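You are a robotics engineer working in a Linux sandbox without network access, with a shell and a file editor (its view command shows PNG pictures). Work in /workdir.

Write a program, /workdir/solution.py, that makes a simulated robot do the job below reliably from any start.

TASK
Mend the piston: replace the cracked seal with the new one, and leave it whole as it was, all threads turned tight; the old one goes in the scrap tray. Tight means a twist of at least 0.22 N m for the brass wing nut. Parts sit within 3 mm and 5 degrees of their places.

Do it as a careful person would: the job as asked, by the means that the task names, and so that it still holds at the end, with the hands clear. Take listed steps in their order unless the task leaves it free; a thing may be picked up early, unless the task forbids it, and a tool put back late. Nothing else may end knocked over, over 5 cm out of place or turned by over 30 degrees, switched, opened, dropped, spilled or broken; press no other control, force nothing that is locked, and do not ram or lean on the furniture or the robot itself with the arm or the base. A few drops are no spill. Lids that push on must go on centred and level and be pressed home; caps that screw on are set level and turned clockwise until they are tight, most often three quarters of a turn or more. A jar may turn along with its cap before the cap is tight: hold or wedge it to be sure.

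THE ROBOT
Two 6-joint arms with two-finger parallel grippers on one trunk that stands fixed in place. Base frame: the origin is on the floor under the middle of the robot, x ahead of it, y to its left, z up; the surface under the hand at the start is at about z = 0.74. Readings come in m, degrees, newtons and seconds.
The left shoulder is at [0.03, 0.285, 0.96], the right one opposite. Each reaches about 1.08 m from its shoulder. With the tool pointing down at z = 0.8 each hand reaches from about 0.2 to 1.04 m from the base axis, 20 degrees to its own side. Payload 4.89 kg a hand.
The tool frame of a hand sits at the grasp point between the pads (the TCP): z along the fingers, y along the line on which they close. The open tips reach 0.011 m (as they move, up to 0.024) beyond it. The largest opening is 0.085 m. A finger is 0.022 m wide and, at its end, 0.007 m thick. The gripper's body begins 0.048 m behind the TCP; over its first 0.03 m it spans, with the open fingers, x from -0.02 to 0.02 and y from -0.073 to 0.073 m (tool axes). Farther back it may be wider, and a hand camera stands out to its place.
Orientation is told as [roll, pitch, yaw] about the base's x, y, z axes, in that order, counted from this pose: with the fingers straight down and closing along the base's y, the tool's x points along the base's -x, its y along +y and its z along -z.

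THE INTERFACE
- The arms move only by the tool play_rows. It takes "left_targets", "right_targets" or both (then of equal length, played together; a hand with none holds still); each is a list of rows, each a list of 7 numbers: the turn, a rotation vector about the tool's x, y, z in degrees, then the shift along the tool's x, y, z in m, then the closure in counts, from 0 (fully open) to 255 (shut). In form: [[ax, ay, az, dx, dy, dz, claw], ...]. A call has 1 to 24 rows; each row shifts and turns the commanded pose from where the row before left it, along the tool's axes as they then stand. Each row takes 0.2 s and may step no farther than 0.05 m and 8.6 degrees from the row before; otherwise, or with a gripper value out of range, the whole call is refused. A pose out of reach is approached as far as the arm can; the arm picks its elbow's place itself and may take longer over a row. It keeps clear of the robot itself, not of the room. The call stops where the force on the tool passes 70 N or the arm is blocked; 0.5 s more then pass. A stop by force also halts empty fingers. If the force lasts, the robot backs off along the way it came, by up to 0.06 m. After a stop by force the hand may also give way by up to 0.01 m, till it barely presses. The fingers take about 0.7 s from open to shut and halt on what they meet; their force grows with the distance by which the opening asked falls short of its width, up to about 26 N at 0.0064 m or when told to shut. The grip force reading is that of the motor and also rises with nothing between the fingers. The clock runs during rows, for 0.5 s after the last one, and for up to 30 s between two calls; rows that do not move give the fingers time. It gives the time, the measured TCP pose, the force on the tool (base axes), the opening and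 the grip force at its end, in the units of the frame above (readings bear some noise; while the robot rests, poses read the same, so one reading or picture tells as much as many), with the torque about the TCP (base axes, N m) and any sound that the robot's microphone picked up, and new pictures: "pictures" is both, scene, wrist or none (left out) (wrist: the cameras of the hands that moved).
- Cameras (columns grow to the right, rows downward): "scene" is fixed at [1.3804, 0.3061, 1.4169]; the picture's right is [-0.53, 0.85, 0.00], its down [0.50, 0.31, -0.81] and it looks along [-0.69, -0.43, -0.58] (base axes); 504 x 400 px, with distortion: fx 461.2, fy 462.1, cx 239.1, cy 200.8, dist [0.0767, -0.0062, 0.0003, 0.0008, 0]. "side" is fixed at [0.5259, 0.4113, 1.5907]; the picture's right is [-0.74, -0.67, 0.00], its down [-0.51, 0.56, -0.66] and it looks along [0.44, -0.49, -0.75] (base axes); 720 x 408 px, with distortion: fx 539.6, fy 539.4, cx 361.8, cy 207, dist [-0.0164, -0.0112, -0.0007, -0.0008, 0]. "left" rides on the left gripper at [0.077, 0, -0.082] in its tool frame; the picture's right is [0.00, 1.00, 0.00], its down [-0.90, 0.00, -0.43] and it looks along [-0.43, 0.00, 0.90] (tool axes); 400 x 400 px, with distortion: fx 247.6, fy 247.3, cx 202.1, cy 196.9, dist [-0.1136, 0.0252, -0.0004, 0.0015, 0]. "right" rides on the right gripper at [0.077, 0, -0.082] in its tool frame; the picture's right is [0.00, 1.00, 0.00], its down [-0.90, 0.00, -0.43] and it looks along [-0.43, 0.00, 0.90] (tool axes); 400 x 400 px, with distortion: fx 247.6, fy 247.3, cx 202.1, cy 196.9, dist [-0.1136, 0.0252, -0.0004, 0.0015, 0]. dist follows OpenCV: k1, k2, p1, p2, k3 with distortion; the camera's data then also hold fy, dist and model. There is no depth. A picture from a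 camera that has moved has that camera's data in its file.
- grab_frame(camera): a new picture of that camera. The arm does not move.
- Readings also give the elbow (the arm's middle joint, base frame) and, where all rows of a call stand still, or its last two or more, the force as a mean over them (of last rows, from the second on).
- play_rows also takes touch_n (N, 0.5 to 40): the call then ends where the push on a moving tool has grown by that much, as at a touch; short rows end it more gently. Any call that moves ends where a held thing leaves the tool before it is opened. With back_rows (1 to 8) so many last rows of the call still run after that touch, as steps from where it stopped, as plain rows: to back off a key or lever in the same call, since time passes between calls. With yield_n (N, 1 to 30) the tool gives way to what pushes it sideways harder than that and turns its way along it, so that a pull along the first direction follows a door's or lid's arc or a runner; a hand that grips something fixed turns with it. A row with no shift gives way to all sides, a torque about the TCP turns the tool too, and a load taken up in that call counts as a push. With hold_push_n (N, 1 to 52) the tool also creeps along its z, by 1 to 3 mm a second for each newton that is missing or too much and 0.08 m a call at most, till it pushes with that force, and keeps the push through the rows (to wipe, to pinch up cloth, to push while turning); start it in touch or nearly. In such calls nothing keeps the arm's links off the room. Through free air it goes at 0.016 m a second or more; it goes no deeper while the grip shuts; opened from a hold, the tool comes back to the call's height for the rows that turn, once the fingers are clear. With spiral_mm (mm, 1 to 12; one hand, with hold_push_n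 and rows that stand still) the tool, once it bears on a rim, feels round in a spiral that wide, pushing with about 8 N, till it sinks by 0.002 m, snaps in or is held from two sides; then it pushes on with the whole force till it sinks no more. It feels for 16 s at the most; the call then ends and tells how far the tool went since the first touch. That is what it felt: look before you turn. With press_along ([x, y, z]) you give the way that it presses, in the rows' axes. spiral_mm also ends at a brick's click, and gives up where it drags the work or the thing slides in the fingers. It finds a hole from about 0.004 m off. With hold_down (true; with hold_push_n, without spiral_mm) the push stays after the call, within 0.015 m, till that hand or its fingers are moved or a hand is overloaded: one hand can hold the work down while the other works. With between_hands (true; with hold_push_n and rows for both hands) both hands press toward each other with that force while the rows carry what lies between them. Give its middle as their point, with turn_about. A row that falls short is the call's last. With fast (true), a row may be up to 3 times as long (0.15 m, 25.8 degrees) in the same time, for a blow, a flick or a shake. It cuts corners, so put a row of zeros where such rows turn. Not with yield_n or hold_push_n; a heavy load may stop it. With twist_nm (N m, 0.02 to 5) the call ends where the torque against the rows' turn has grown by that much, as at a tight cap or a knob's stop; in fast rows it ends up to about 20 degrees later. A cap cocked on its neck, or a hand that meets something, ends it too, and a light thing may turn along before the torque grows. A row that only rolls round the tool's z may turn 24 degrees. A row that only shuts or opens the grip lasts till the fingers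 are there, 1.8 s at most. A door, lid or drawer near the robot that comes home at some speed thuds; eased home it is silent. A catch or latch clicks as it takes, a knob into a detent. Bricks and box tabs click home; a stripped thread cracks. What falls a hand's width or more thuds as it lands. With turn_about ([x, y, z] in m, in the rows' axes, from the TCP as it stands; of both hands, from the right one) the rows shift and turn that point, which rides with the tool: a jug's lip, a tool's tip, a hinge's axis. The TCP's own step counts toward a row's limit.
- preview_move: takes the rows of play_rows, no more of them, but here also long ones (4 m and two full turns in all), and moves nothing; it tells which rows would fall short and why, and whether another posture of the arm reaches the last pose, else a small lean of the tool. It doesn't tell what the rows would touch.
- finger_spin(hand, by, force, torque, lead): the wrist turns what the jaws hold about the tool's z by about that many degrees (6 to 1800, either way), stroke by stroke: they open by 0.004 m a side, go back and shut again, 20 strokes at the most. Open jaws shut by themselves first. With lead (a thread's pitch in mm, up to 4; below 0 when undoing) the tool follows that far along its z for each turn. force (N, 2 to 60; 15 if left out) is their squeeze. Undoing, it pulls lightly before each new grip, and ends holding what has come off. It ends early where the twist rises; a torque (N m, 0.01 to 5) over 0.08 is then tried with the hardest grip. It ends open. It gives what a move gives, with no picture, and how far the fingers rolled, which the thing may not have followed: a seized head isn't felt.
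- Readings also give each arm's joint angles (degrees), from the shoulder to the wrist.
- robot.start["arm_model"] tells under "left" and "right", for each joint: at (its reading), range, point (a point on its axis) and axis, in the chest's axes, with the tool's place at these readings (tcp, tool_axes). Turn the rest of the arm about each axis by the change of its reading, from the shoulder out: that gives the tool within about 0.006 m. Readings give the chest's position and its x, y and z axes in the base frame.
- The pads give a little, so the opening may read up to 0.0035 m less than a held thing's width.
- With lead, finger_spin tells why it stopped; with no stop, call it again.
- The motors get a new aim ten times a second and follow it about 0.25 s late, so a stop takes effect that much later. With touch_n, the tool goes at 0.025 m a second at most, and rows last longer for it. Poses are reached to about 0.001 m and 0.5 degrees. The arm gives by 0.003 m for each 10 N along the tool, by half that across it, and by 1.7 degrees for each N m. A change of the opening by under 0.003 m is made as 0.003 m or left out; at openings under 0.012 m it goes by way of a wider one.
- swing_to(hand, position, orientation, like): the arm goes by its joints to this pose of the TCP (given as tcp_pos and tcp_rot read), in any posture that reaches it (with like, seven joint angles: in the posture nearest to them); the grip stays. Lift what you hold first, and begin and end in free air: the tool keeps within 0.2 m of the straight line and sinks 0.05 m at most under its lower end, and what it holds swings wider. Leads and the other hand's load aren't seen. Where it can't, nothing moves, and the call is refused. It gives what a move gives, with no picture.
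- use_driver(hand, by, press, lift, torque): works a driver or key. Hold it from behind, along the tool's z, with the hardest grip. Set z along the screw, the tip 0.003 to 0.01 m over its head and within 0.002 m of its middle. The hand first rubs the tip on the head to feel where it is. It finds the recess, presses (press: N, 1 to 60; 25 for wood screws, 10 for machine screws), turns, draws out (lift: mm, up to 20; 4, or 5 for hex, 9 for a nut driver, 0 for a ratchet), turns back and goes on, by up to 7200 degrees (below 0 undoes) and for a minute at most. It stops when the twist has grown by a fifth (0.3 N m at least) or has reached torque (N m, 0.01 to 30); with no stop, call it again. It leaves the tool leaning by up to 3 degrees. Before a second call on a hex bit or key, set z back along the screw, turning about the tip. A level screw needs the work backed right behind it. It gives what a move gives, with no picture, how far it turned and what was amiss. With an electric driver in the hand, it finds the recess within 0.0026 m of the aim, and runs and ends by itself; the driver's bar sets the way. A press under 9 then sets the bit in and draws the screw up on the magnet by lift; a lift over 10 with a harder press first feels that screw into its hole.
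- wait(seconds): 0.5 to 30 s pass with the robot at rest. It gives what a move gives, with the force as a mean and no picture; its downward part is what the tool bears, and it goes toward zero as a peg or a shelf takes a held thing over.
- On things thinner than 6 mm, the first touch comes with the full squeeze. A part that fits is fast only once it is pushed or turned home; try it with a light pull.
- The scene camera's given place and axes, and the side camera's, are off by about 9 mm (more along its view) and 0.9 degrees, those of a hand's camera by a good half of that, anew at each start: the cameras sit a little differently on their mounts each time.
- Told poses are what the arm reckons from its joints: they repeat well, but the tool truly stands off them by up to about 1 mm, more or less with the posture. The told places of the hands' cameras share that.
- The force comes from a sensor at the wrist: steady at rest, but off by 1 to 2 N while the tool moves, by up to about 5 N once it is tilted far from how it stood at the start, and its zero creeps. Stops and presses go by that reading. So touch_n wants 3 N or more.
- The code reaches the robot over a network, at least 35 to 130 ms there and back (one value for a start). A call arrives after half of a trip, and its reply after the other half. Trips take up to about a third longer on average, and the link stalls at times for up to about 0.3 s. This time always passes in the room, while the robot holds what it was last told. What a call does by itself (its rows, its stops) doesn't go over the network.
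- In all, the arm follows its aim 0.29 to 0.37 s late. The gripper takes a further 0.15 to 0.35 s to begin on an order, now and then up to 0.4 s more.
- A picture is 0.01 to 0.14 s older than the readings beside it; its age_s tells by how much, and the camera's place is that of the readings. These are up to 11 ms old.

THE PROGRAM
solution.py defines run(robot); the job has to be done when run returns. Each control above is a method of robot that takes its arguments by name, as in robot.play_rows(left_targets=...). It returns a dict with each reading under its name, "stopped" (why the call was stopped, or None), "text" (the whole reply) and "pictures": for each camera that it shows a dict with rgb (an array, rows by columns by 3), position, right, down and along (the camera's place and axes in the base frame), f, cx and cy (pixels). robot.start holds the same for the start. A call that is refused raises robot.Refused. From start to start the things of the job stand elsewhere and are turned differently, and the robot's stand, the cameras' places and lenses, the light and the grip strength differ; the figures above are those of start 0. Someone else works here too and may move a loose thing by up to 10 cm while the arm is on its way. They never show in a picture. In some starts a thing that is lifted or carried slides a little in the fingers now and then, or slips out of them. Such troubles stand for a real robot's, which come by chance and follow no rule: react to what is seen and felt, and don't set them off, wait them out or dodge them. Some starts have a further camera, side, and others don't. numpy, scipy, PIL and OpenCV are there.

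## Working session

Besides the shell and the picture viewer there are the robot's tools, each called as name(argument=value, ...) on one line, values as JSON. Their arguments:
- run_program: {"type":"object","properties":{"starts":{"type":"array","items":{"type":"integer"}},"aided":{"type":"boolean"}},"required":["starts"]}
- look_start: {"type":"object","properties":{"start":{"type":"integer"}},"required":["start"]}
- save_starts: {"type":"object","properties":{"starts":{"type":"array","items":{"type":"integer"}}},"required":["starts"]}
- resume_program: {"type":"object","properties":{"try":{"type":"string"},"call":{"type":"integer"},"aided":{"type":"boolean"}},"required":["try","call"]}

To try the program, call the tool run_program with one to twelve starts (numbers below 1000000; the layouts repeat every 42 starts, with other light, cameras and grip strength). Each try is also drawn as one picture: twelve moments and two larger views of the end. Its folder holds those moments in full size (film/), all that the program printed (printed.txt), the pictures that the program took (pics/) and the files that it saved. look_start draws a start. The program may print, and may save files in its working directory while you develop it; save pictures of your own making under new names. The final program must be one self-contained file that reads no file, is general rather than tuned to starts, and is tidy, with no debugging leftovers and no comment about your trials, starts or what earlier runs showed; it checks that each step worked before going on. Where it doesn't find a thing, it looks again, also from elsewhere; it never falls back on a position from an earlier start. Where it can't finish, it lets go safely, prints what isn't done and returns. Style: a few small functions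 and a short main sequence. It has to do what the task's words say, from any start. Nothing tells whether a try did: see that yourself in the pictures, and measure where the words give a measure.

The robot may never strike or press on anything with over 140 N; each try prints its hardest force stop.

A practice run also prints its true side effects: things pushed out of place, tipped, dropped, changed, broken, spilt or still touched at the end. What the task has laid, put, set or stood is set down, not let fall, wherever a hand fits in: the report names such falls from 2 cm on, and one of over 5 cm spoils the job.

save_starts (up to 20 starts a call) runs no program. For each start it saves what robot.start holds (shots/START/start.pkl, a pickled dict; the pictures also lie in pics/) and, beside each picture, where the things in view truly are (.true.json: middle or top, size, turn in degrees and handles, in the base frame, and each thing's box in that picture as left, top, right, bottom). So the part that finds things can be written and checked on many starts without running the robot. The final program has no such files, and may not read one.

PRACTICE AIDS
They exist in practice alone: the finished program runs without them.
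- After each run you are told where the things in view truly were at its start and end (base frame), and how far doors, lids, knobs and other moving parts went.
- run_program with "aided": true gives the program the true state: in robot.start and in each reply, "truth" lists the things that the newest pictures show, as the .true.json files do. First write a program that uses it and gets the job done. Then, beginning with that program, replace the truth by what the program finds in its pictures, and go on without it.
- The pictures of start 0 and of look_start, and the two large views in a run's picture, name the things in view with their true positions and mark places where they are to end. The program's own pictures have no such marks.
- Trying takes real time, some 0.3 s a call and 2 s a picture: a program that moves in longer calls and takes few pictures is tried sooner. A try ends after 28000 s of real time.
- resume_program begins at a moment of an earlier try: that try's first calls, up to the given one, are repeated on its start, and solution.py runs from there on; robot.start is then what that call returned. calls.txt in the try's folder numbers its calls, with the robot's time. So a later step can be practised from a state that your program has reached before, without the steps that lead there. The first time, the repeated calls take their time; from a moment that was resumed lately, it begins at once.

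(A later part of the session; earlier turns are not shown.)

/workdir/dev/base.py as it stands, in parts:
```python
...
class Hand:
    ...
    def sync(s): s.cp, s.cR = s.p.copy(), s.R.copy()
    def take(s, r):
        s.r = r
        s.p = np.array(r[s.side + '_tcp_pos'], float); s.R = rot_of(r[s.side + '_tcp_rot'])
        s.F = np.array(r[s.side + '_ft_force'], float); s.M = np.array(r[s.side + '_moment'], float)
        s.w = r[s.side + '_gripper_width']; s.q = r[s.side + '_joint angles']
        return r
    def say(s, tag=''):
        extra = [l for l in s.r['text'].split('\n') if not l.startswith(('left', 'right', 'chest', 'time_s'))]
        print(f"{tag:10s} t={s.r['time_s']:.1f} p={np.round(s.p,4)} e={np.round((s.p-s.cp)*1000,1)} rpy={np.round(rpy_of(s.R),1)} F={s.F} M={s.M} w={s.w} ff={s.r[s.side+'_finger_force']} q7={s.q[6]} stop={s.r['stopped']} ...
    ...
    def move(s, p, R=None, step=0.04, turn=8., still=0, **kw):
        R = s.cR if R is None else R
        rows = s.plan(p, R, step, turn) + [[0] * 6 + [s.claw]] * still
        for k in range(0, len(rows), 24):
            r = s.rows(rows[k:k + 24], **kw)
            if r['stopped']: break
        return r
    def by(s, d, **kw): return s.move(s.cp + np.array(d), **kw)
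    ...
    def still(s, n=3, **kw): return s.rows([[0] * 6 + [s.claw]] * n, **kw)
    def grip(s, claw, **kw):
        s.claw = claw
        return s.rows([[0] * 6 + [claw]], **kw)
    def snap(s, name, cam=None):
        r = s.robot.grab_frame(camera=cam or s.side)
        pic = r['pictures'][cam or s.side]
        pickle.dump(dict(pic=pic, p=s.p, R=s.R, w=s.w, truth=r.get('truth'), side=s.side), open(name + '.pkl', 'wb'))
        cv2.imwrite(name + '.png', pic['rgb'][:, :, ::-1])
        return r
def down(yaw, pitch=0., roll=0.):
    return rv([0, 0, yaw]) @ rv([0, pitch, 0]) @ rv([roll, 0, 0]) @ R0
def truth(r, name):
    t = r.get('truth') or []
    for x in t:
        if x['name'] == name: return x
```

View /workdir/v/a.png

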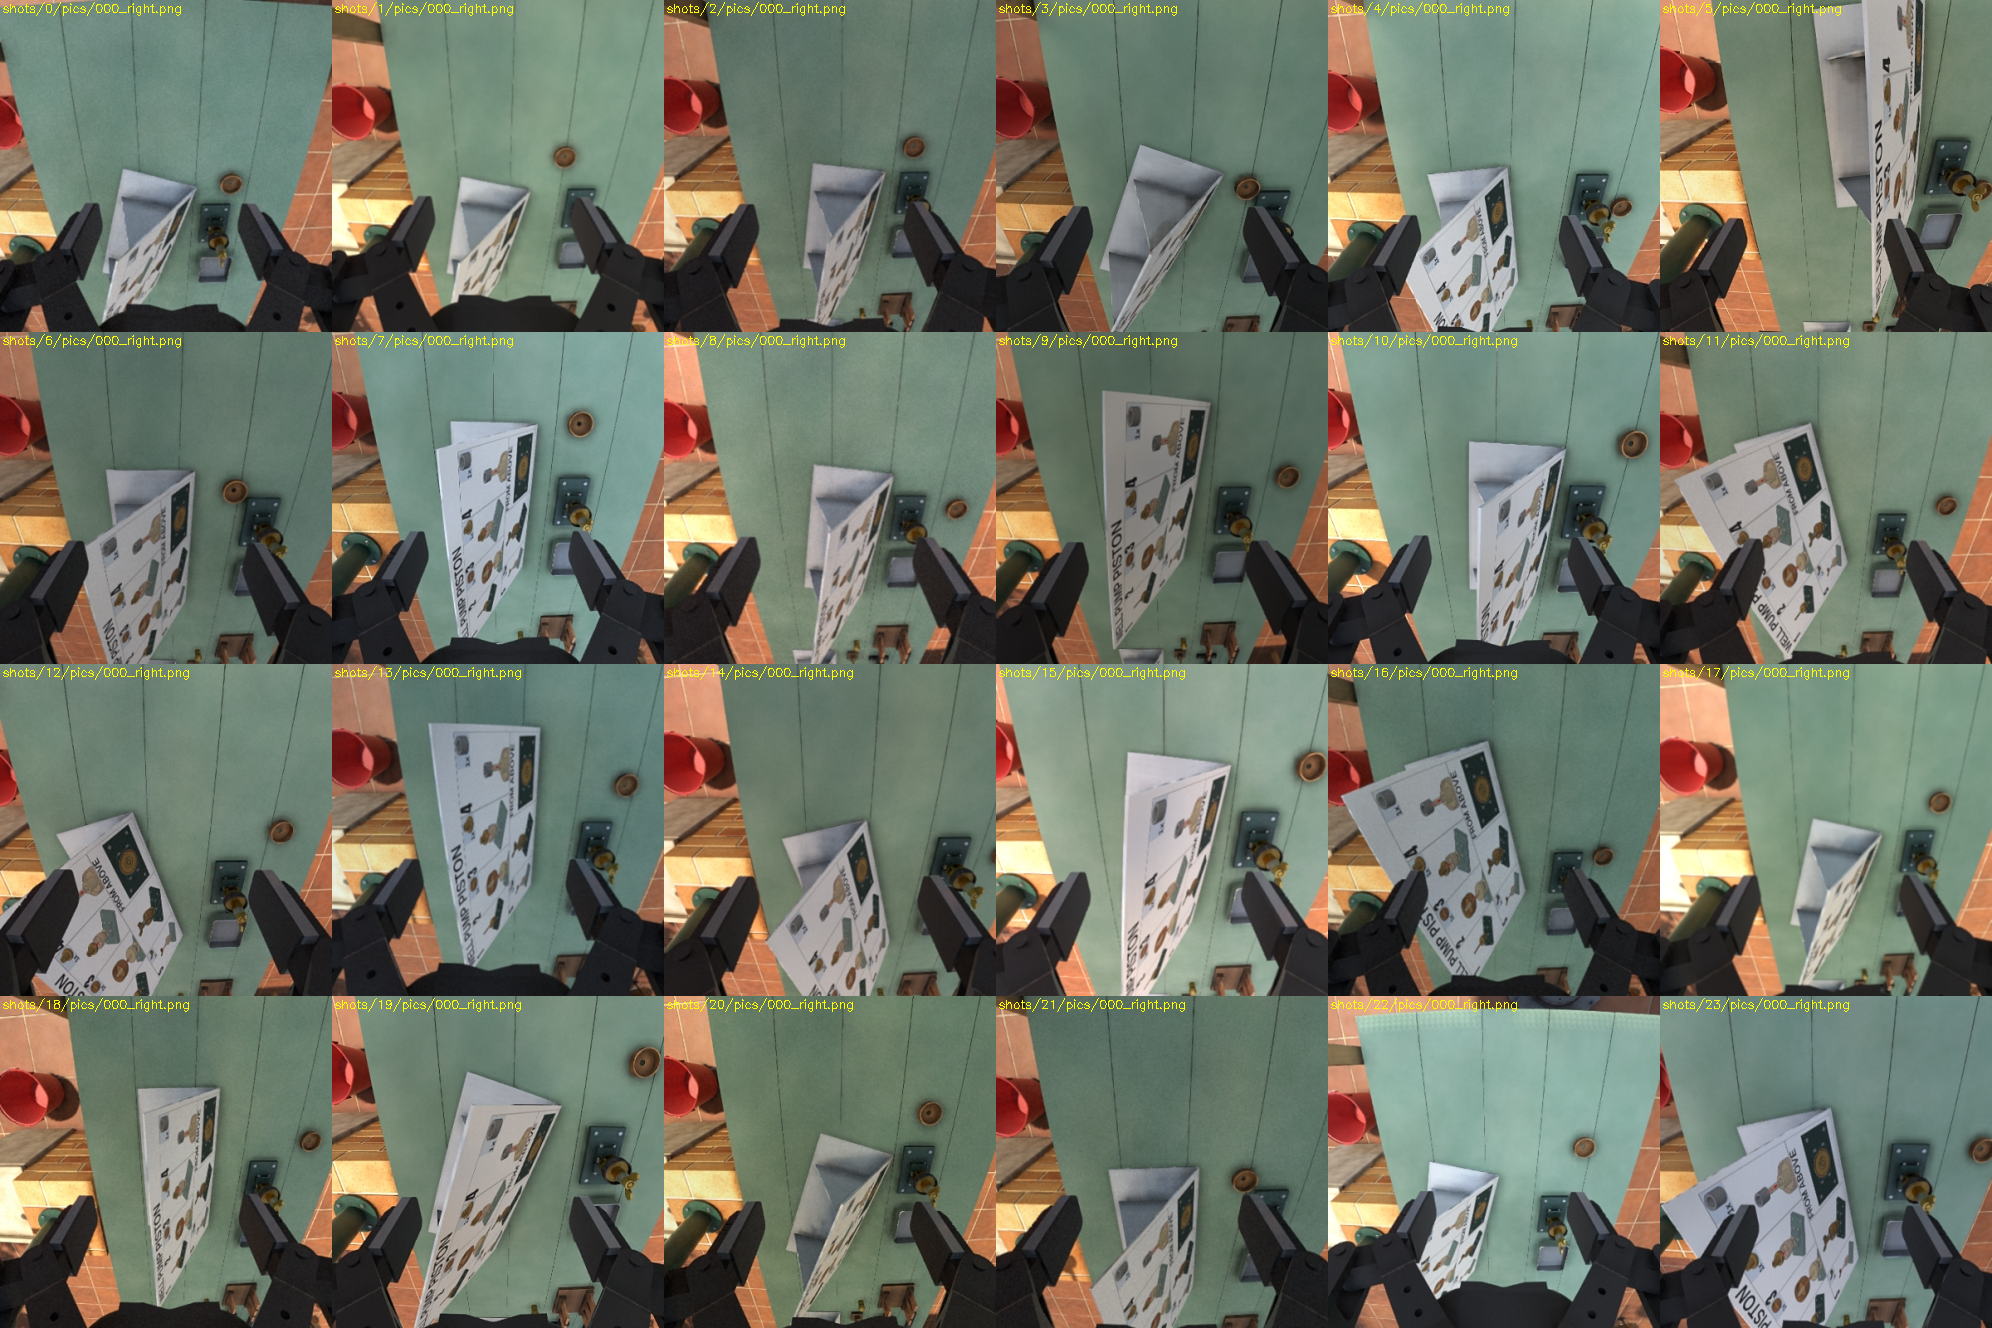

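View /workdir/v/b.png

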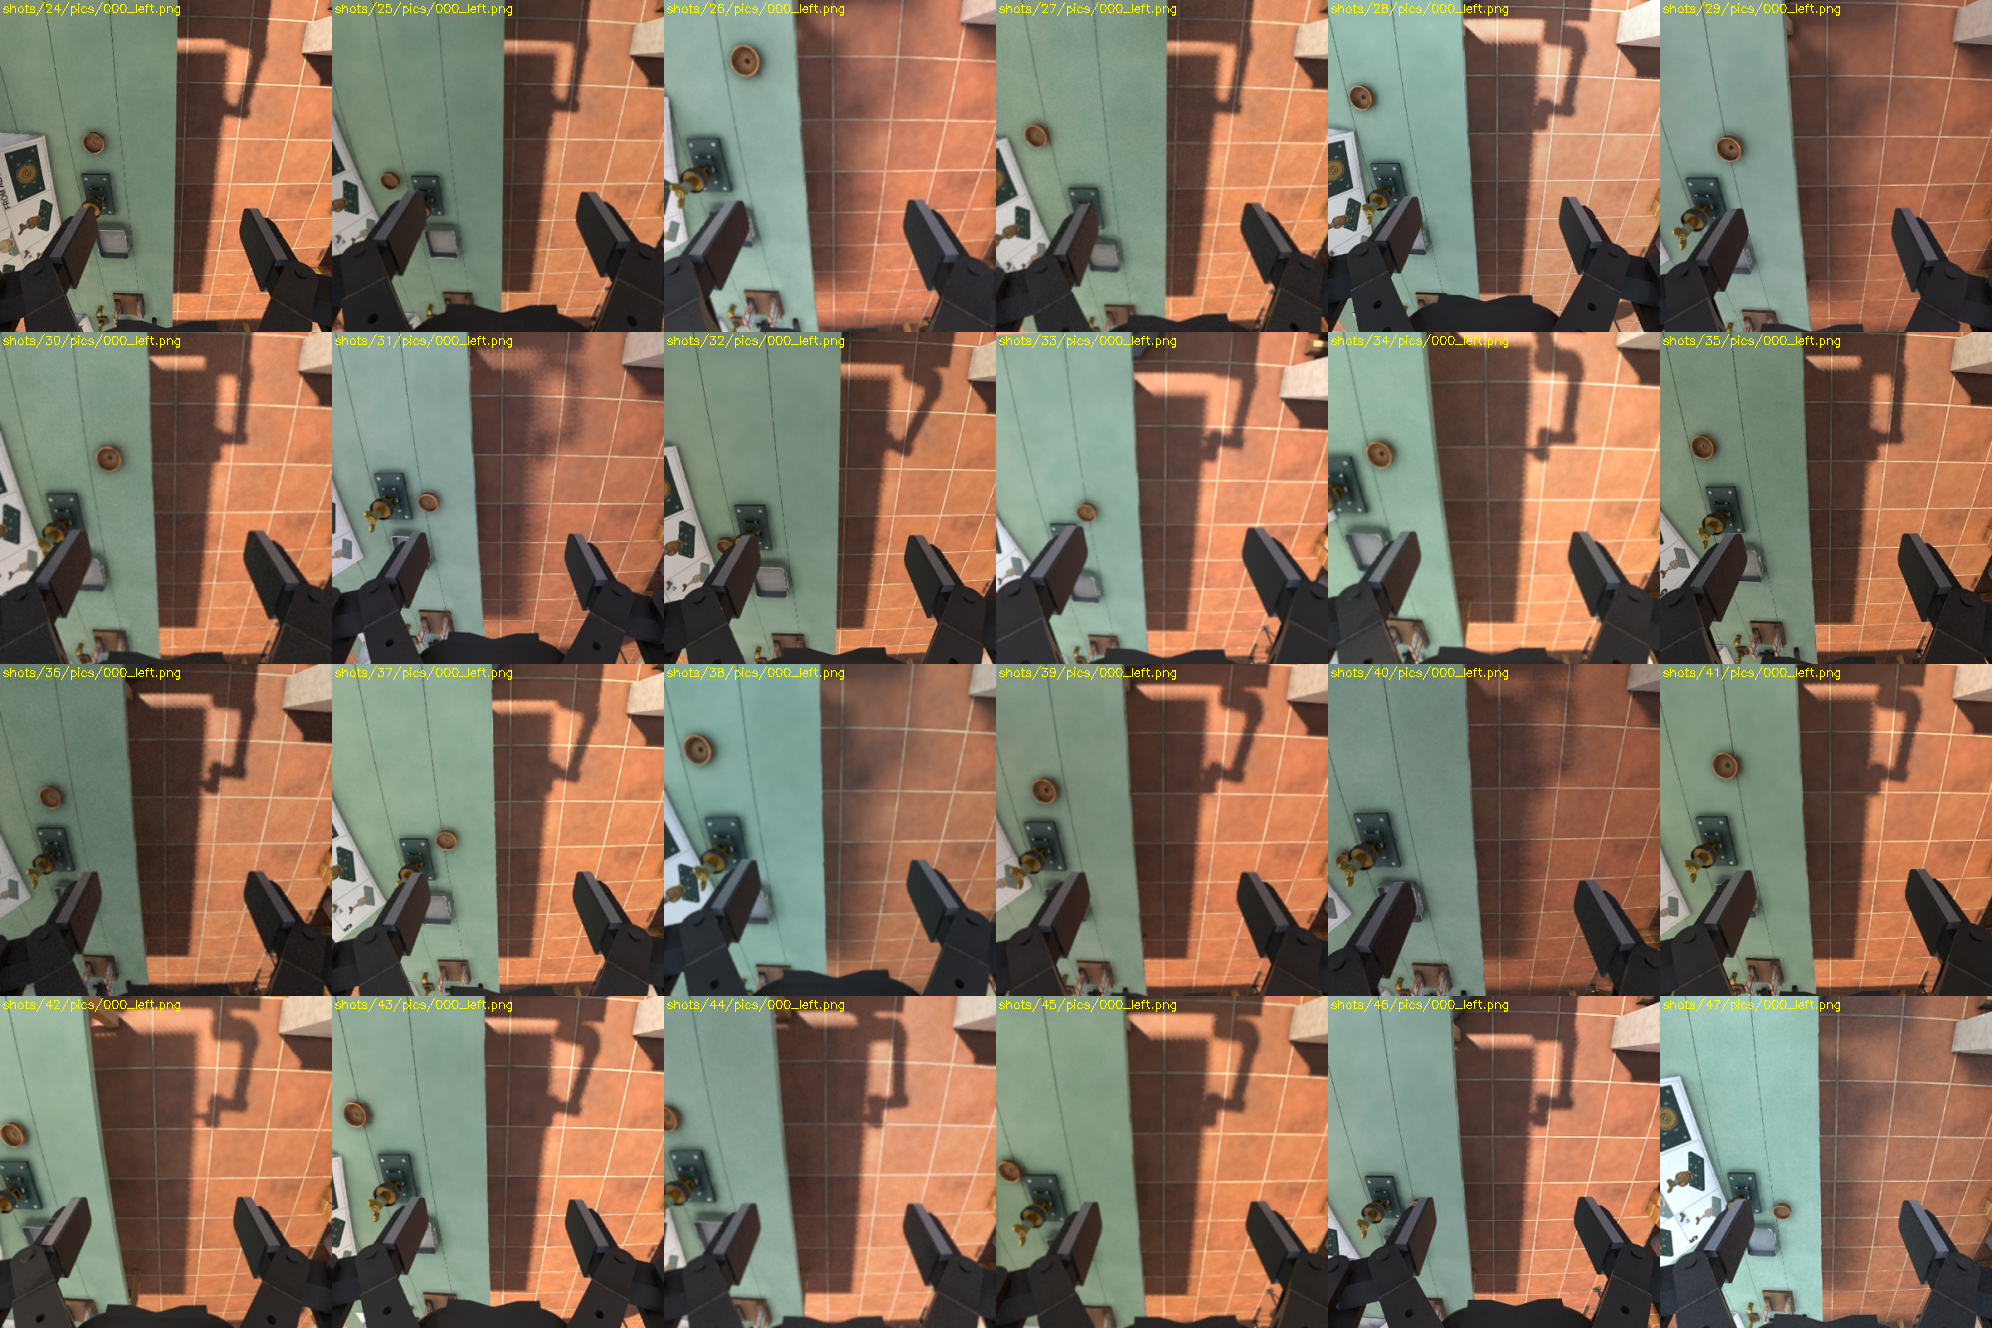

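```bash
cd /workdir && cat > dev/e7.py <<'E'
def rel(h, name, tag):
    r = h.snap(tag); t = truth(r, name)
    if t: print('   ', tag, 't=%.1f' % h.r['time_s'], 'in hand', np.round(h.R.T @ (np.array(t['centre']) - h.p) * 1000, 1), 'tilt', t['tilt'], 'yaw', t['yaw'], 'at', t['centre'], 'w', h.w, 'e', np.round((h.p-h.cp)*1000,1), (h.r['stopped'] or '')[:60])
    return t
def aim(target, yaw, tilt, back):
    R = down(yaw, tilt); return np.array(target) - R @ [0.0, 0, back], R
def run(robot):
    c = np.array(truth(robot.start, 'brass wing nut')['centre'][:2])
    L, Rr = Hand(robot, 'left'), Hand(robot, 'right')
    Rr.move([0.38, -0.45, 1.15], down(0))
    L.move([0.76, 0.0, 1.07], down(0), still=1); L.snap('over')
    h = L
    if np.linalg.norm(c - [0.06, 0.42]) > 0.875:
        L.move([0.38, 0.45, 1.15]); h = Rr
        h.move([c[0] - 0.03, c[1], 1.07], down(0), still=1); h.snap('over2')
    b = [*c, 0.753]
    for k, (yaw, tilt, back) in enumerate([(0, 20, 0.18), (90, 10, 0.18), (-90, 20, 0.17), (-90, -20, 0.16), (-90, 0, 0.16), (0, 0, 0.17)]):
        p, R = aim(b, yaw, tilt, back)
        if k == 0: p[0] -= 0.03
        if k == 2: h.move([*c, 0.94], down(0))
        h.move(p, R, still=1); h.say('cal'); h.snap('cal%d' % k)
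    for trial in range(2):
        t = truth(h.snap('far%d' % trial), 'new seal') or truth(robot.start, 'new seal'); print('seal', t['centre'], t['tilt'])
        if t['tilt'] > 5: break
        xy = np.array(t['centre'][:2]); h.claw = 0
        h.move([*h.cp[:2], 0.92]); h.move([*xy, 0.92], down(0)); h.move([*xy, 0.81], still=1)
        t = truth(h.snap('near%d' % trial), 'new seal'); print('seal', t['centre'])
        xy = np.array(t['centre'][:2]); h.move([*xy, 0.81]); h.move([*xy, 0.762], step=0.02, still=2); h.say('at')
        for k in range(2):
            h.sync(); h.move([*xy, 0.762], still=1); h.say('fix')
        h.grip(255); rel(h, 'new seal', 'g%d' % trial)
        if h.w < 0.03: continue
        for k, p in enumerate([[*xy, 0.89], [*c, 0.91], [c[0] - 0.15, c[1] + 0.05, 0.91], None, [c[0] - 0.15, c[1] + 0.05, 0.8], [*xy, 0.8]][:6 if trial == 0 else 3]):
            if p is None: h.take(robot.wait(seconds=4))
            else: h.move(p, step=0.03)
            rel(h, 'new seal', 'c%d_%d' % (trial, k))
            if h.w < 0.03 or h.r['stopped']: h.still(); rel(h, 'new seal', 'lost%d' % trial); break
        else:
            h.move([*xy, h.cp[2]]); h.move([*xy, 0.77]); h.by([0, 0, -0.012], step=0.003, touch_n=4); h.say('down')
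        h.grip(0); h.move([*h.cp[:2], 0.92])
E
cat dev/base.py dev/e7.py > solution.py
```

```text
(no output)
```

run_program(starts=[1,2,7,9,11,13,15,19,22,26,28,38], aided=true)

```text
start 1: the program ran to its end; ended at 85 s after 66 calls; force stops 0; side effects: none; picture: runs/010_start1/film.png
truly, at the start (base frame, m): new seal middle [0.612, -0.125, 0.749], turned -14.0 degrees; brass follower middle [0.78, -0.06, 0.82], turned 180.0 degrees; steel spacer middle [0.78, -0.06, 0.842], turned 180.0 degrees; brass wing nut middle [0.78, -0.06, 0.862], turned 180.0 degrees; cracked seal middle [0.78, -0.06, 0.811], turned 180.0 degrees; scrap top [0.96, -0.04, 0.744], turned 180.0 degrees
truly, at the end (base frame, m): new seal middle [0.616, -0.11, 0.749], turned -11.0 degrees; brass follower middle [0.78, -0.06, 0.82], turned 180.0 degrees; steel spacer middle [0.78, -0.06, 0.842], turned 180.0 degrees; brass wing nut middle [0.78, -0.06, 0.862], turned 180.0 degrees; cracked seal middle [0.78, -0.06, 0.811], turned 180.0 degrees; scrap top [0.96, -0.04, 0.744], turned 180.0 degrees; piston leaflet middle [0.901, -0.342, 0.873], turned 168.0 degrees; scrap tray middle [0.96, -0.04, 0.754], turned 180.0 degrees
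0_1 t=40.9 in hand [ 1.8  0.8 12.7] tilt 0 yaw -13.0 at [0.78, -0.059, 0.898] w 0.0533 e [-1.1  0.3  0.8] 
    c0_2 t=43.1 in hand [ 2.  -0.3 12.4] tilt 0 yaw -13.0 at [0.63, -0.011, 0.898] w 0.0533 e [-0.8 -0.7  0.5] 
    c0_3 t=47.9 in hand [ 2.3 -0.2 13.1] tilt 0 yaw -13.0 at [0.63, -0.011, 0.897] w 0.0533 e [-0.7 -0.8  0.3] 
    c0_4 t=49.6 in hand [ 2.3  0.4 13.4] tilt 0 yaw -13.0 at [0.63, -0.01, 0.787] w 0.0533 e [-0.8 -0.4  0.6] 
    c0_5 t=51.4 in hand [ 2.9 -0.2 12.9] tilt 0 yaw -13.0 at [0.612, -0.126, 0.787] w 0.0533 e [ 0.  -0.8  0.2] 
down       t=55.4 p=[ 0.6121 -0.1259  0.7621] e=[0. 0. 0.] rpy=[ -0.1 -12.8  -0.3] F=[-0.1 -0.4  1.7] M=[0.02 0.01 0.01] w=0.0533 ff=25.7 q7=36.1 stop=stopped in row 5 (left hand): the force on the tool changed by as much as was asked; the commanded pose now lies on the row's line, as far along as the tool got ["stopped in row 5 (left hand): the force on the tool changed by as much as was asked; the commanded pose now lies on the row's line, as far along as the tool got"]
seal [0.613, -0.126, 0.749] 0
seal [0.613, -0.126, 0.749]
at         t=65.5 p=[ 0.6132 -0.126   0.7618] e=[ 0.2  0.  -0.2] rpy=[-0.1  0.   0.1] F=[-0.3 -0.2  0.7] M=[ 0.02 -0.05  0.01] w=0.0851 ff=0.0 q7=34.8 stop=None 
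fix        t=66.7 p=[ 0.6131 -0.126   0.7619] e=[ 0.1  0.  -0.1] rpy=[-0.1  0.   0.1] F=[-0.5 -0.2  0.8] M=[ 0.03 -0.07  0.01] w=0.0851 ff=0.0 q7=34.8 stop=None 
fix        t=67.9 p=[ 0.6131 -0.126   0.7619] e=[ 0.1  0.  -0.1] rpy=[-0.1  0.   0.1] F=[ 0.  -0.2  0.3] M=[0.03 0.   0.  ] w=0.0851 ff=0.1 q7=34.8 stop=None 
    g1 t=70.2 in hand [ 0.1  0.  12.9] tilt 0 yaw -13.0 at [0.613, -0.126, 0.749] w 0.0533 e [ 0.1  0.  -0.1] 
    c1_0 t=72.1 in hand [ 0.4 -0.4 13.1] tilt 1 yaw -13.0 at [0.612, -0.126, 0.877] w 0.0533 e [-0.6  0.4  0.1] 
    c1_1 t=74.4 in hand [ 0.1  0.6 12.6] tilt 1 yaw -13.0 at [0.779, -0.058, 0.898] w 0.0533 e [-0.9  1.4  0.6] 
    c1_2 t=76.8 in hand [-3.   0.6 13.1] tilt 1 yaw -12.0 at [0.632, -0.009, 0.897] w 0.0533 e [-1.1  0.4  0.1] 
down       t=81.9 p=[ 0.6128 -0.1258  0.7625] e=[0. 0. 0.] rpy=[ 0.  -0.3  0.1] F=[ 0.1 -0.5  1. ] M=[ 0.05 -0.01  0.03] w=0.0533 ff=24.6 q7=34.9 stop=stopped in row 5 (left hand): the force on the tool changed by as much as was asked; the commanded pose now lies on the row's line, as far along as the tool got ["stopped in row 5 (left hand): the force on the tool changed by as much as was asked; the commanded pose now lies on the row's line, as far along as the tool got"]

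start 2: the program ran to its end; ended at 72 s after 63 calls; force stops 0; side effects: none; picture: runs/010_start2/film.png
truly, at the start (base frame, m): new seal middle [0.636, 0.022, 0.749], turned -148.0 degrees; brass follower middle [0.78, 0.04, 0.82], turned -180.0 degrees; steel spacer middle [0.78, 0.04, 0.842], turned -180.0 degrees; brass wing nut middle [0.78, 0.04, 0.862], turned -180.0 degrees; cracked seal middle [0.78, 0.04, 0.811], turned 180.0 degrees; scrap top [0.96, 0.06, 0.744], turned 180.0 degrees
truly, at the end (base frame, m): new seal middle [0.566, 0.126, 0.749], turned -78.0 degrees; brass follower middle [0.78, 0.04, 0.82], turned -180.0 degrees; steel spacer middle [0.78, 0.04, 0.842], turned -180.0 degrees; brass wing nut middle [0.78, 0.04, 0.862], turned -180.0 degrees; cracked seal middle [0.78, 0.04, 0.811], turned 180.0 degrees; scrap top [0.96, 0.06, 0.744], turned 180.0 degrees; scrap tray middle [0.96, 0.06, 0.754], turned 180.0 degrees; piston leaflet middle [0.904, -0.166, 0.873], turned 172.0 degrees
 t=32.7 in hand [ 0.9 -0.1 13.3] tilt 0 yaw -148.0 at [0.636, 0.022, 0.749] w 0.054 e [-0.7  0.2  0.3] 
    c0_0 t=34.4 in hand [ 0.6 -0.  13.6] tilt 0 yaw -148.0 at [0.637, 0.022, 0.876] w 0.054 e [-0.1  0.1 -0.4] 
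    c0_1 t=36.1 in hand [ 1.   0.5 13.5] tilt 0 yaw -148.0 at [0.781, 0.04, 0.896] w 0.054 e [ 0.3 -0.4 -0.5] 
    c0_2 t=38.0 in hand [ 0.   0.1 13.4] tilt 0 yaw -148.0 at [0.632, 0.09, 0.897] w 0.054 e [0.4 0.  0.3] 
    c0_3 t=42.6 in hand [ 0.3  0.3 13.4] tilt 0 yaw -148.0 at [0.632, 0.09, 0.897] w 0.054 e [ 0.7 -0.2  0.3] 
    c0_4 t=44.0 in hand [102.5  25.5  21.1] tilt 70 yaw -66.0 at [0.531, 0.115, 0.767] w 0.0422 e [0. 0. 0.] stopped in row 4 (left hand): the held thing left the tool; 
    lost0 t=45.3 in hand [65.2 35.2 43.7] tilt 0 yaw -75.0 at [0.571, 0.125, 0.749] w 0.0 e [0.2 0.4 0.2] 
seal [0.571, 0.125, 0.749] 0
seal [0.571, 0.125, 0.749]
at         t=54.3 p=[0.5707 0.1245 0.7618] e=[-0.3 -0.5 -0.2] rpy=[-0.1  0.  -0.1] F=[-0.4 -0.3  0.5] M=[ 0.05 -0.05  0.01] w=0.0851 ff=0.2 q7=16.8 stop=None ['the right forearm leant on something, up to 5 N', 'stops so far: 1']
fix        t=55.3 p=[0.5719 0.1252 0.7618] e=[ 0.9  0.2 -0.2] rpy=[-0.1  0.  -0.1] F=[-0.6 -0.4  0.5] M=[ 0.05 -0.09  0.02] w=0.0851 ff=0.2 q7=16.7 stop=None ['the right forearm leant on something, up to 4 N', 'stops so far: 1']
fix        t=56.4 p=[0.5705 0.1256 0.7619] e=[-0.5  0.6 -0.1] rpy=[-0.1  0.  -0.1] F=[ 0.2 -0.4  0.3] M=[0.04 0.02 0.03] w=0.0851 ff=0.0 q7=16.7 stop=None ['stops so far: 1']
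    g1 t=58.4 in hand [-0.4  0.1 13.4] tilt 0 yaw -75.0 at [0.571, 0.126, 0.749] w 0.0536 e [-0.4  0.9  0.4] 
    c1_0 t=60.1 in hand [-0.6 -0.5 13.5] tilt 0 yaw -75.0 at [0.571, 0.125, 0.877] w 0.0536 e [-0.6  0.5  0.5] 
    c1_1 t=62.4 in hand [-0.2 -0.4 13.1] tilt 0 yaw -75.0 at [0.779, 0.04, 0.897] w 0.0536 e [-1.2  0.4  0.1] 
    c1_2 t=64.5 in hand [ 4.2 -0.2 12.2] tilt 0 yaw -78.0 at [0.625, 0.09, 0.898] w 0.0528 e [-0.8  0.2  0.2] 
down       t=68.8 p=[0.5703 0.1258 0.761 ] e=[0. 0. 0.] rpy=[-0.1  0.  -0.1] F=[-0.3 -0.3  0.8] M=[ 0.01 -0.03  0.01] w=0.0528 ff=41.1 q7=16.6 stop=stopped in row 5 (left hand): the force on the tool changed by as much as was asked; the commanded pose now lies on the row's line, as far along as the tool got ['the right forearm leant on something, up to 5 N', 'stops so far: 1', "stopped in row 5 (left hand): the force on the tool changed by as much as was asked; the commanded pose now lies on the row's line, as far along as the tool got"]

start 7: the program ran to its end; ended at 43 s after 31 calls; force stops 0; side effects: wp leather is still touched; picture: runs/010_start7/film.png
truly, at the start (base frame, m): new seal middle [0.581, -0.119, 0.749], turned 131.0 degrees; brass follower middle [0.78, -0.11, 0.82], turned 180.0 degrees; steel spacer middle [0.78, -0.11, 0.842], turned 180.0 degrees; brass wing nut middle [0.78, -0.11, 0.862], turned 180.0 degrees; cracked seal middle [0.78, -0.11, 0.811], turned 180.0 degrees; scrap top [0.96, -0.09, 0.744], turned 180.0 degrees; piston leaflet middle [0.791, -0.315, 0.873], turned 178.0 degrees
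truly, at the end (base frame, m): new seal middle [0.568, -0.095, 0.767], turned -152.0 degrees; brass follower middle [0.78, -0.11, 0.82], turned 180.0 degrees; steel spacer middle [0.78, -0.11, 0.842], turned 180.0 degrees; brass wing nut middle [0.78, -0.11, 0.862], turned 180.0 degrees; cracked seal middle [0.78, -0.11, 0.811], turned 180.0 degrees; scrap top [0.96, -0.09, 0.744], turned 180.0 degrees; piston leaflet middle [0.791, -0.315, 0.873], turned 178.0 degrees; scrap tray middle [0.96, -0.09, 0.754], turned 180.0 degrees
cal        t=13.9 p=[ 0.8121 -0.1097  0.921 ] e=[ 0.5  0.3 -1.1] rpy=[ 0.  19.9 -0.1] F=[ 0.1 -0.6  0.1] M=[ 0.08  0.01 -0.03] w=0.0853 ff=0.1 q7=11.1 stop=None 
cal        t=17.3 p=[ 0.7808 -0.0781  0.9297] e=[ 0.8  0.6 -0.6] rpy=[ 0.2 10.2 90. ] F=[ 0.1  0.2 -0.5] M=[-0.06  0.03 -0.03] w=0.0853 ff=0.1 q7=-71.1 stop=None 
cal        t=23.9 p=[ 0.7807 -0.1674  0.912 ] e=[ 0.7  0.7 -0.7] rpy=[ -0.1  19.8 -90. ] F=[-0.4  0.3 -0.4] M=[-0.01 -0.04 -0.01] w=0.0853 ff=0.0 q7=93.0 stop=None 
cal        t=26.2 p=[ 0.7808 -0.0552  0.9018] e=[ 0.8  0.1 -1.6] rpy=[ -0.1 -20.1 -90.2] F=[ 0.2 -0.4 -1.1] M=[-0.02  0.04 -0.03] w=0.0853 ff=0.1 q7=114.3 stop=None 
cal        t=27.9 p=[ 0.7804 -0.1094  0.9124] e=[ 0.4  0.6 -0.6] rpy=[  0.    0.1 -90.2] F=[-0.4  0.1 -0.4] M=[-0.02 -0.04  0.  ] w=0.0853 ff=0.1 q7=103.7 stop=None 
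cal        t=31.3 p=[ 0.7809 -0.1095  0.9219] e=[ 0.9  0.5 -1.1] rpy=[ 0.2  0.1 -0.3] F=[-0.1  0.1 -0.7] M=[-0.02  0.    0.  ] w=0.0853 ff=0.0 q7=13.7 stop=None 
seal [0.581, -0.119, 0.749] 0
seal [0.581, -0.119, 0.749]
at         t=38.6 p=[ 0.5841 -0.1172  0.7652] e=[3.1 1.8 3.2] rpy=[ 0.8 -0.3 -0.6] F=[3.5 2.6 8. ] M=[ 0.31 -0.06 -0.14] w=0.0864 ff=2.7 q7=17.5 stop=None 
fix        t=39.8 p=[ 0.5821 -0.1185  0.7639] e=[1.1 0.5 1.9] rpy=[ 1.1 -0.5 -0.8] F=[ 5.9  2.7 12.2] M=[ 0.55 -0.13 -0.26] w=0.0868 ff=2.6 q7=17.5 stop=None 
fix        t=41.0 p=[ 0.5791 -0.1205  0.7584] e=[-1.9 -1.5 -3.6] rpy=[ 0.6 -0.2 -0.5] F=[2.5 0.1 6.7] M=[ 0.28 -0.03 -0.14] w=0.086 ff=0.7 q7=17.4 stop=None 
    g0 t=42.7 in hand [14.7 23.5  6. ] tilt 83 yaw -152.0 at [0.568, -0.095, 0.767] w 0.0 e [ 1.5  0.2 10.3] 
seal [0.568, -0.095, 0.767] 83

start 9: the program ran to its end; ended at 96 s after 69 calls; force stops 0; side effects: none; picture: runs/010_start9/film.png
truly, at the start (base frame, m): new seal middle [0.682, -0.036, 0.749], turned 154.0 degrees; brass follower middle [0.78, -0.16, 0.82], turned 180.0 degrees; steel spacer middle [0.78, -0.16, 0.842], turned 180.0 degrees; brass wing nut middle [0.78, -0.16, 0.862], turned 180.0 degrees; cracked seal middle [0.78, -0.16, 0.811], turned 180.0 degrees; scrap top [0.96, -0.14, 0.744], turned 180.0 degrees; piston leaflet middle [0.719, -0.355, 0.873], turned 174.0 degrees
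truly, at the end (base frame, m): new seal middle [0.682, -0.035, 0.749], turned 153.0 degrees; brass follower middle [0.78, -0.16, 0.82], turned 180.0 degrees; steel spacer middle [0.78, -0.16, 0.842], turned 180.0 degrees; brass wing nut middle [0.78, -0.16, 0.862], turned 180.0 degrees; cracked seal middle [0.78, -0.16, 0.811], turned 180.0 degrees; scrap top [0.96, -0.14, 0.744], turned 180.0 degrees; piston leaflet middle [0.719, -0.355, 0.873], turned 174.0 degrees; scrap tray middle [0.96, -0.14, 0.754], turned 180.0 degrees
.054 e [ 0.4  0.4 -0.6] 
    c0_1 t=51.0 in hand [-0.  -0.6 13.5] tilt 0 yaw 154.0 at [0.781, -0.16, 0.896] w 0.054 e [ 1.   0.6 -0.5] 
    c0_2 t=53.2 in hand [ 0.4 -0.2 12.7] tilt 0 yaw 154.0 at [0.63, -0.11, 0.897] w 0.054 e [ 0.4  0.2 -0.3] 
    c0_3 t=58.0 in hand [ 0.3 -0.2 12.6] tilt 0 yaw 154.0 at [0.63, -0.11, 0.897] w 0.054 e [ 0.3  0.2 -0.4] 
    c0_4 t=59.8 in hand [-0.1 -0.3 13.2] tilt 0 yaw 154.0 at [0.631, -0.11, 0.787] w 0.054 e [0.9 0.3 0.2] 
    c0_5 t=61.6 in hand [-0.1  0.  13.8] tilt 0 yaw 154.0 at [0.682, -0.036, 0.786] w 0.054 e [-0.1  0.  -0.2] 
down       t=65.7 p=[ 0.6819 -0.0354  0.7622] e=[0. 0. 0.] rpy=[ 0.1  0.  -0.3] F=[0.2 0.4 1.6] M=[-0.04  0.02  0.01] w=0.054 ff=21.5 q7=21.4 stop=stopped in row 5 (right hand): the force on the tool changed by as much as was asked; the commanded pose now lies on the row's line, as far along as the tool got ["stopped in row 5 (right hand): the force on the tool changed by as much as was asked; the commanded pose now lies on the row's line, as far along as the tool got"]
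seal [0.682, -0.035, 0.749] 0
seal [0.682, -0.035, 0.749]
at         t=76.6 p=[ 0.6821 -0.0352  0.7617] e=[ 0.1 -0.2 -0.3] rpy=[0.1 0.  0.2] F=[-0.2  0.5  1. ] M=[-0.08 -0.03  0.01] w=0.0848 ff=0.1 q7=20.9 stop=None 
fix        t=77.8 p=[ 0.6821 -0.0352  0.7616] e=[ 0.1 -0.2 -0.4] rpy=[0.1 0.  0.2] F=[-0.1  0.6  0.9] M=[-0.09 -0.01  0.  ] w=0.0848 ff=0.1 q7=20.9 stop=None 
fix        t=79.0 p=[ 0.6818 -0.0346  0.7622] e=[-0.2  0.4  0.2] rpy=[0.1 0.  0.3] F=[0.2 0.3 0.6] M=[-0.04  0.03  0.01] w=0.0848 ff=0.1 q7=21.0 stop=None 
    g1 t=81.4 in hand [-0.1  0.6 13.3] tilt 0 yaw 154.0 at [0.682, -0.034, 0.749] w 0.0535 e [-0.1  0.4  0.3] 
    c1_0 t=83.3 in hand [ 0.2  0.3 13.3] tilt 0 yaw 154.0 at [0.682, -0.034, 0.877] w 0.0535 e [0.2 0.7 0.3] 
    c1_1 t=85.5 in hand [-0.1 -0.5 12.8] tilt 1 yaw 154.0 at [0.78, -0.16, 0.898] w 0.0535 e [-0.1  0.5  0.8] 
    c1_2 t=87.7 in hand [ 0.2  0.5 13.7] tilt 1 yaw 154.0 at [0.63, -0.109, 0.897] w 0.0535 e [0.2 0.6 0.7] 
down       t=92.8 p=[ 0.6823 -0.0352  0.7626] e=[0. 0. 0.] rpy=[-0.3  0.   0.2] F=[0.2 0.5 1.7] M=[-0.03  0.    0.01] w=0.0535 ff=22.4 q7=21.1 stop=stopped in row 5 (right hand): the force on the tool changed by as much as was asked; the commanded pose now lies on the row's line, as far along as the tool got ["stopped in row 5 (right hand): the force on the tool changed by as much as was asked; the commanded pose now lies on the row's line, as far along as the tool got"]

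start 11: the program ran to its end; ended at 86 s after 66 calls; force stops 0; side effects: none; picture: runs/010_start11/film.png
truly, at the start (base frame, m): new seal middle [0.681, 0.082, 0.749], turned -163.0 degrees; brass follower middle [0.78, -0.06, 0.82], turned 180.0 degrees; steel spacer middle [0.78, -0.06, 0.842], turned 180.0 degrees; brass wing nut middle [0.78, -0.06, 0.862], turned 180.0 degrees; cracked seal middle [0.78, -0.06, 0.811], turned 180.0 degrees; scrap top [0.96, -0.04, 0.744], turned 180.0 degrees; piston leaflet middle [0.705, -0.319, 0.873], turned -166.0 degrees
truly, at the end (base frame, m): new seal middle [0.681, 0.087, 0.749], turned -163.0 degrees; brass follower middle [0.78, -0.06, 0.82], turned 180.0 degrees; steel spacer middle [0.78, -0.06, 0.842], turned 180.0 degrees; brass wing nut middle [0.78, -0.06, 0.862], turned 180.0 degrees; cracked seal middle [0.78, -0.06, 0.811], turned 180.0 degrees; scrap top [0.96, -0.04, 0.744], turned 180.0 degrees; scrap tray middle [0.96, -0.04, 0.754], turned 180.0 degrees; piston leaflet middle [0.705, -0.319, 0.873], turned -166.0 degrees
 0.0536 e [0.3 0.3 0.1] 
    c0_1 t=41.2 in hand [ 3.9 -0.2 13. ] tilt 0 yaw -163.0 at [0.779, -0.06, 0.896] w 0.0536 e [-0.2  0.2 -0.5] 
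    c0_2 t=43.5 in hand [ 4.3 -0.6 13. ] tilt 0 yaw -163.0 at [0.629, -0.01, 0.896] w 0.0536 e [ 0.2  0.6 -0.4] 
    c0_3 t=48.3 in hand [ 4.4 -0.4 13. ] tilt 0 yaw -163.0 at [0.629, -0.01, 0.896] w 0.0536 e [ 0.3  0.4 -0.3] 
    c0_4 t=50.2 in hand [ 4.  -0.4 12.6] tilt 0 yaw -163.0 at [0.629, -0.011, 0.787] w 0.0536 e [-0.  -0.6  0.2] 
    c0_5 t=52.0 in hand [ 3.5 -0.1 12.2] tilt 0 yaw -163.0 at [0.681, 0.082, 0.787] w 0.0536 e [ 0.6  0.1 -0.3] 
down       t=56.0 p=[0.6812 0.0823 0.7622] e=[0. 0. 0.] rpy=[ -0.1 -13.2   0. ] F=[1.1 0.3 0.5] M=[-0.05  0.07 -0.01] w=0.0536 ff=41.3 q7=18.6 stop=stopped in row 5 (left hand): the force on the tool changed by as much as was asked; the commanded pose now lies on the row's line, as far along as the tool got ["stopped in row 5 (left hand): the force on the tool changed by as much as was asked; the commanded pose now lies on the row's line, as far along as the tool got"]
seal [0.68, 0.082, 0.749] 0
seal [0.68, 0.082, 0.749]
at         t=66.3 p=[0.68   0.0815 0.7615] e=[ 0.  -0.5 -0.5] rpy=[-0.1  0.1  0. ] F=[ 0.5 -0.1  0.8] M=[0.03 0.08 0.02] w=0.0851 ff=0.1 q7=17.6 stop=None 
fix        t=67.5 p=[0.68   0.0814 0.7626] e=[ 0.  -0.6  0.6] rpy=[-0.1  0.1  0. ] F=[ 0.1 -0.3  0. ] M=[0.05 0.02 0.01] w=0.0851 ff=0.1 q7=17.6 stop=None 
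fix        t=68.7 p=[0.6803 0.0827 0.762 ] e=[0.3 0.7 0. ] rpy=[-0.1  0.1  0. ] F=[ 0.   0.1 -0.1] M=[-0.01  0.01  0.  ] w=0.0851 ff=0.0 q7=17.5 stop=None 
    g1 t=71.0 in hand [ 0.3  0.3 13.1] tilt 0 yaw -163.0 at [0.68, 0.083, 0.749] w 0.0536 e [0.3 0.7 0.1] 
    c1_0 t=73.0 in hand [-0.2  0.3 13.1] tilt 0 yaw -163.0 at [0.681, 0.083, 0.877] w 0.0536 e [0.8 0.7 0.1] 
    c1_1 t=75.2 in hand [ 0.4  0.6 13.7] tilt 0 yaw -163.0 at [0.78, -0.059, 0.896] w 0.0536 e [ 0.4  0.4 -0.3] 
    c1_2 t=77.5 in hand [ 0.4 -0.4 12.3] tilt 0 yaw -163.0 at [0.63, -0.01, 0.897] w 0.0536 e [ 0.4  0.4 -0.7] 
down       t=82.5 p=[0.681 0.083 0.762] e=[0. 0. 0.] rpy=[-0.1  0.1  0. ] F=[-0.3 -0.4  0.6] M=[ 0.03 -0.06  0.01] w=0.0536 ff=41.0 q7=17.5 stop=stopped in row 5 (left hand): the force on the tool changed by as much as was asked; the commanded pose now lies on the row's line, as far along as the tool got ["stopped in row 5 (left hand): the force on the tool changed by as much as was asked; the commanded pose now lies on the row's line, as far along as the tool got"]

start 13: the program ran to its end; ended at 78 s after 66 calls; force stops 0; side effects: none; picture: runs/010_start13/film.png
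truly, at the start (base frame, m): new seal middle [0.612, -0.011, 0.749], turned -123.0 degrees; brass follower middle [0.78, -0.06, 0.82], turned 180.0 degrees; steel spacer middle [0.78, -0.06, 0.842], turned 180.0 degrees; brass wing nut middle [0.78, -0.06, 0.862], turned 180.0 degrees; cracked seal middle [0.78, -0.06, 0.811], turned 180.0 degrees; scrap top [0.96, -0.04, 0.744], turned 180.0 degrees; piston leaflet middle [0.704, -0.318, 0.873], turned -179.0 degrees
truly, at the end (base frame, m): new seal middle [0.612, -0.001, 0.749], turned -124.0 degrees; brass follower middle [0.78, -0.06, 0.82], turned 180.0 degrees; steel spacer middle [0.78, -0.06, 0.842], turned 180.0 degrees; brass wing nut middle [0.78, -0.06, 0.862], turned 180.0 degrees; cracked seal middle [0.78, -0.06, 0.811], turned 180.0 degrees; scrap top [0.96, -0.04, 0.744], turned 180.0 degrees; piston leaflet middle [0.704, -0.318, 0.873], turned -179.0 degrees; scrap tray middle [0.96, -0.04, 0.754], turned 180.0 degrees
6.3 in hand [ 3.4  0.2 13. ] tilt 0 yaw -123.0 at [0.63, -0.01, 0.787] w 0.054 e [ 0.4 -0.2  0.4] 
    c0_5 t=47.3 in hand [ 3.   0.8 13.4] tilt 0 yaw -123.0 at [0.613, -0.011, 0.787] w 0.054 e [ 0.9 -0.8  0.7] 
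down       t=51.0 p=[ 0.6133 -0.0113  0.7626] e=[0. 0. 0.] rpy=[ -0.1 -13.   -0.2] F=[ 0.1 -0.2  1.1] M=[-0.05  0.01  0.02] w=0.054 ff=37.6 q7=28.2 stop=stopped in row 5 (left hand): the force on the tool changed by as much as was asked; the commanded pose now lies on the row's line, as far along as the tool got ['the right forearm leant on something, up to 11 N', 'stops so far: 1', "stopped in row 5 (left hand): the force on the tool changed by as much as was asked; the commanded pose now lies on the row's line, as far along as the tool got"]
seal [0.613, -0.01, 0.749] 0
seal [0.613, -0.01, 0.749]
at         t=60.3 p=[ 0.6125 -0.0103  0.7617] e=[-0.5 -0.3 -0.3] rpy=[-0.3 -0.1  0.3] F=[-0.2  0.   0.5] M=[-0.02 -0.03  0.01] w=0.0852 ff=0.1 q7=27.2 stop=None ['the right forearm leant on something, up to 11 N', 'stops so far: 1']
fix        t=61.4 p=[ 0.6124 -0.0103  0.7617] e=[-0.6 -0.3 -0.3] rpy=[-0.3 -0.1  0.3] F=[ 0.3 -0.3  0.4] M=[0.02 0.04 0.01] w=0.0852 ff=0.1 q7=27.2 stop=None ['the right forearm leant on something, up to 11 N', 'stops so far: 1']
fix        t=62.5 p=[ 0.6135 -0.0096  0.7616] e=[ 0.5  0.4 -0.4] rpy=[-0.3 -0.1  0.3] F=[ 0.1 -0.4  0.5] M=[0.03 0.   0.01] w=0.0852 ff=0.1 q7=27.1 stop=None ['the right forearm leant on something, up to 11 N', 'stops so far: 1']
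    g1 t=64.6 in hand [ 1.   0.7 12.9] tilt 1 yaw -123.0 at [0.613, -0.009, 0.75] w 0.0536 e [1.  0.3 0.9] 
    c1_0 t=66.4 in hand [ 1.6  0.6 13.8] tilt 1 yaw -123.0 at [0.612, -0.009, 0.876] w 0.0536 e [ 0.6  0.4 -0.2] 
    c1_1 t=68.4 in hand [ 1.3  0.4 13.6] tilt 1 yaw -123.0 at [0.78, -0.06, 0.895] w 0.0536 e [ 1.3 -0.4 -1.4] 
    c1_2 t=70.4 in hand [ 0.6  0.4 13.8] tilt 1 yaw -123.0 at [0.63, -0.009, 0.896] w 0.0536 e [ 0.6  0.6 -0.2] 
down       t=74.7 p=[ 0.6136 -0.0094  0.763 ] e=[0. 0. 0.] rpy=[-0.1 -0.1 -0.1] F=[0.3 0.  1. ] M=[0.   0.   0.03] w=0.0536 ff=37.3 q7=26.7 stop=stopped in row 5 (left hand): the force on the tool changed by as much as was asked; the commanded pose now lies on the row's line, as far along as the tool got ['the right forearm leant on something, up to 11 N', 'stops so far: 1', "stopped in row 5 (left hand): the force on the tool changed by as much as was asked; the commanded pose now lies on the row's line, as far along as the tool got"]

start 15: the program ran to its end; ended at 79 s after 66 calls; force stops 0; side effects: none; picture: runs/010_start15/film.png
truly, at the start (base frame, m): new seal middle [0.615, 0.022, 0.749], turned -5.0 degrees; brass follower middle [0.78, -0.06, 0.82], turned 180.0 degrees; steel spacer middle [0.78, -0.06, 0.842], turned 180.0 degrees; brass wing nut middle [0.78, -0.06, 0.862], turned 180.0 degrees; cracked seal middle [0.78, -0.06, 0.811], turned 180.0 degrees; scrap top [0.96, -0.04, 0.744], turned 180.0 degrees; piston leaflet middle [0.814, -0.255, 0.873], turned 173.0 degrees
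truly, at the end (base frame, m): new seal middle [0.615, 0.023, 0.749], turned -8.0 degrees; brass follower middle [0.78, -0.06, 0.82], turned 180.0 degrees; steel spacer middle [0.78, -0.06, 0.842], turned 180.0 degrees; brass wing nut middle [0.78, -0.06, 0.862], turned 180.0 degrees; cracked seal middle [0.78, -0.06, 0.811], turned 180.0 degrees; scrap top [0.96, -0.04, 0.744], turned 180.0 degrees; piston leaflet middle [0.814, -0.255, 0.873], turned 173.0 degrees; scrap tray middle [0.96, -0.04, 0.754], turned 180.0 degrees
9, 0.897] w 0.0532 e [-0.5  0.5  0. ] 
    c0_2 t=40.9 in hand [ 3.6 -0.3 12.5] tilt 0 yaw -8.0 at [0.629, -0.009, 0.897] w 0.0532 e [-0.4  1.3  0. ] 
    c0_3 t=45.5 in hand [ 3.7 -0.1 12.5] tilt 0 yaw -8.0 at [0.629, -0.009, 0.897] w 0.0532 e [-0.2  1.1  0. ] 
    c0_4 t=47.1 in hand [ 3.6  0.4 13.1] tilt 0 yaw -8.0 at [0.629, -0.009, 0.786] w 0.0532 e [-0.5  0.6 -0.4] 
    c0_5 t=48.2 in hand [ 3.5 -0.1 13.1] tilt 0 yaw -8.0 at [0.614, 0.022, 0.786] w 0.0532 e [-0.6  0.1 -0.4] 
down       t=51.7 p=[0.6144 0.0222 0.7621] e=[0. 0. 0.] rpy=[ -0.2 -13.2  -0.1] F=[-0.4 -1.5  1.2] M=[ 0.2  -0.05  0.03] w=0.0532 ff=38.2 q7=25.6 stop=stopped in row 5 (left hand): the force on the tool changed by as much as was asked; the commanded pose now lies on the row's line, as far along as the tool got ['stops so far: 1', "stopped in row 5 (left hand): the force on the tool changed by as much as was asked; the commanded pose now lies on the row's line, as far along as the tool got"]
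seal [0.614, 0.022, 0.749] 0
seal [0.614, 0.022, 0.749]
at         t=61.0 p=[0.6137 0.0225 0.7622] e=[-0.3  0.5  0.2] rpy=[-0.3 -0.  -0.2] F=[ 0.5 -0.5  1.6] M=[0.05 0.06 0.  ] w=0.0851 ff=0.1 q7=24.0 stop=None ['stops so far: 1']
fix        t=62.1 p=[0.614  0.0218 0.7621] e=[ 0.  -0.2  0.1] rpy=[-0.3 -0.  -0.2] F=[-0.1 -0.4  1.7] M=[ 0.06 -0.03  0.01] w=0.0851 ff=0.0 q7=24.1 stop=None ['stops so far: 1']
fix        t=63.2 p=[0.614  0.0218 0.7621] e=[ 0.  -0.2  0.1] rpy=[-0.3 -0.  -0.2] F=[ 0.1 -0.3  1.4] M=[0.04 0.   0.01] w=0.0851 ff=0.1 q7=24.1 stop=None ['stops so far: 1']
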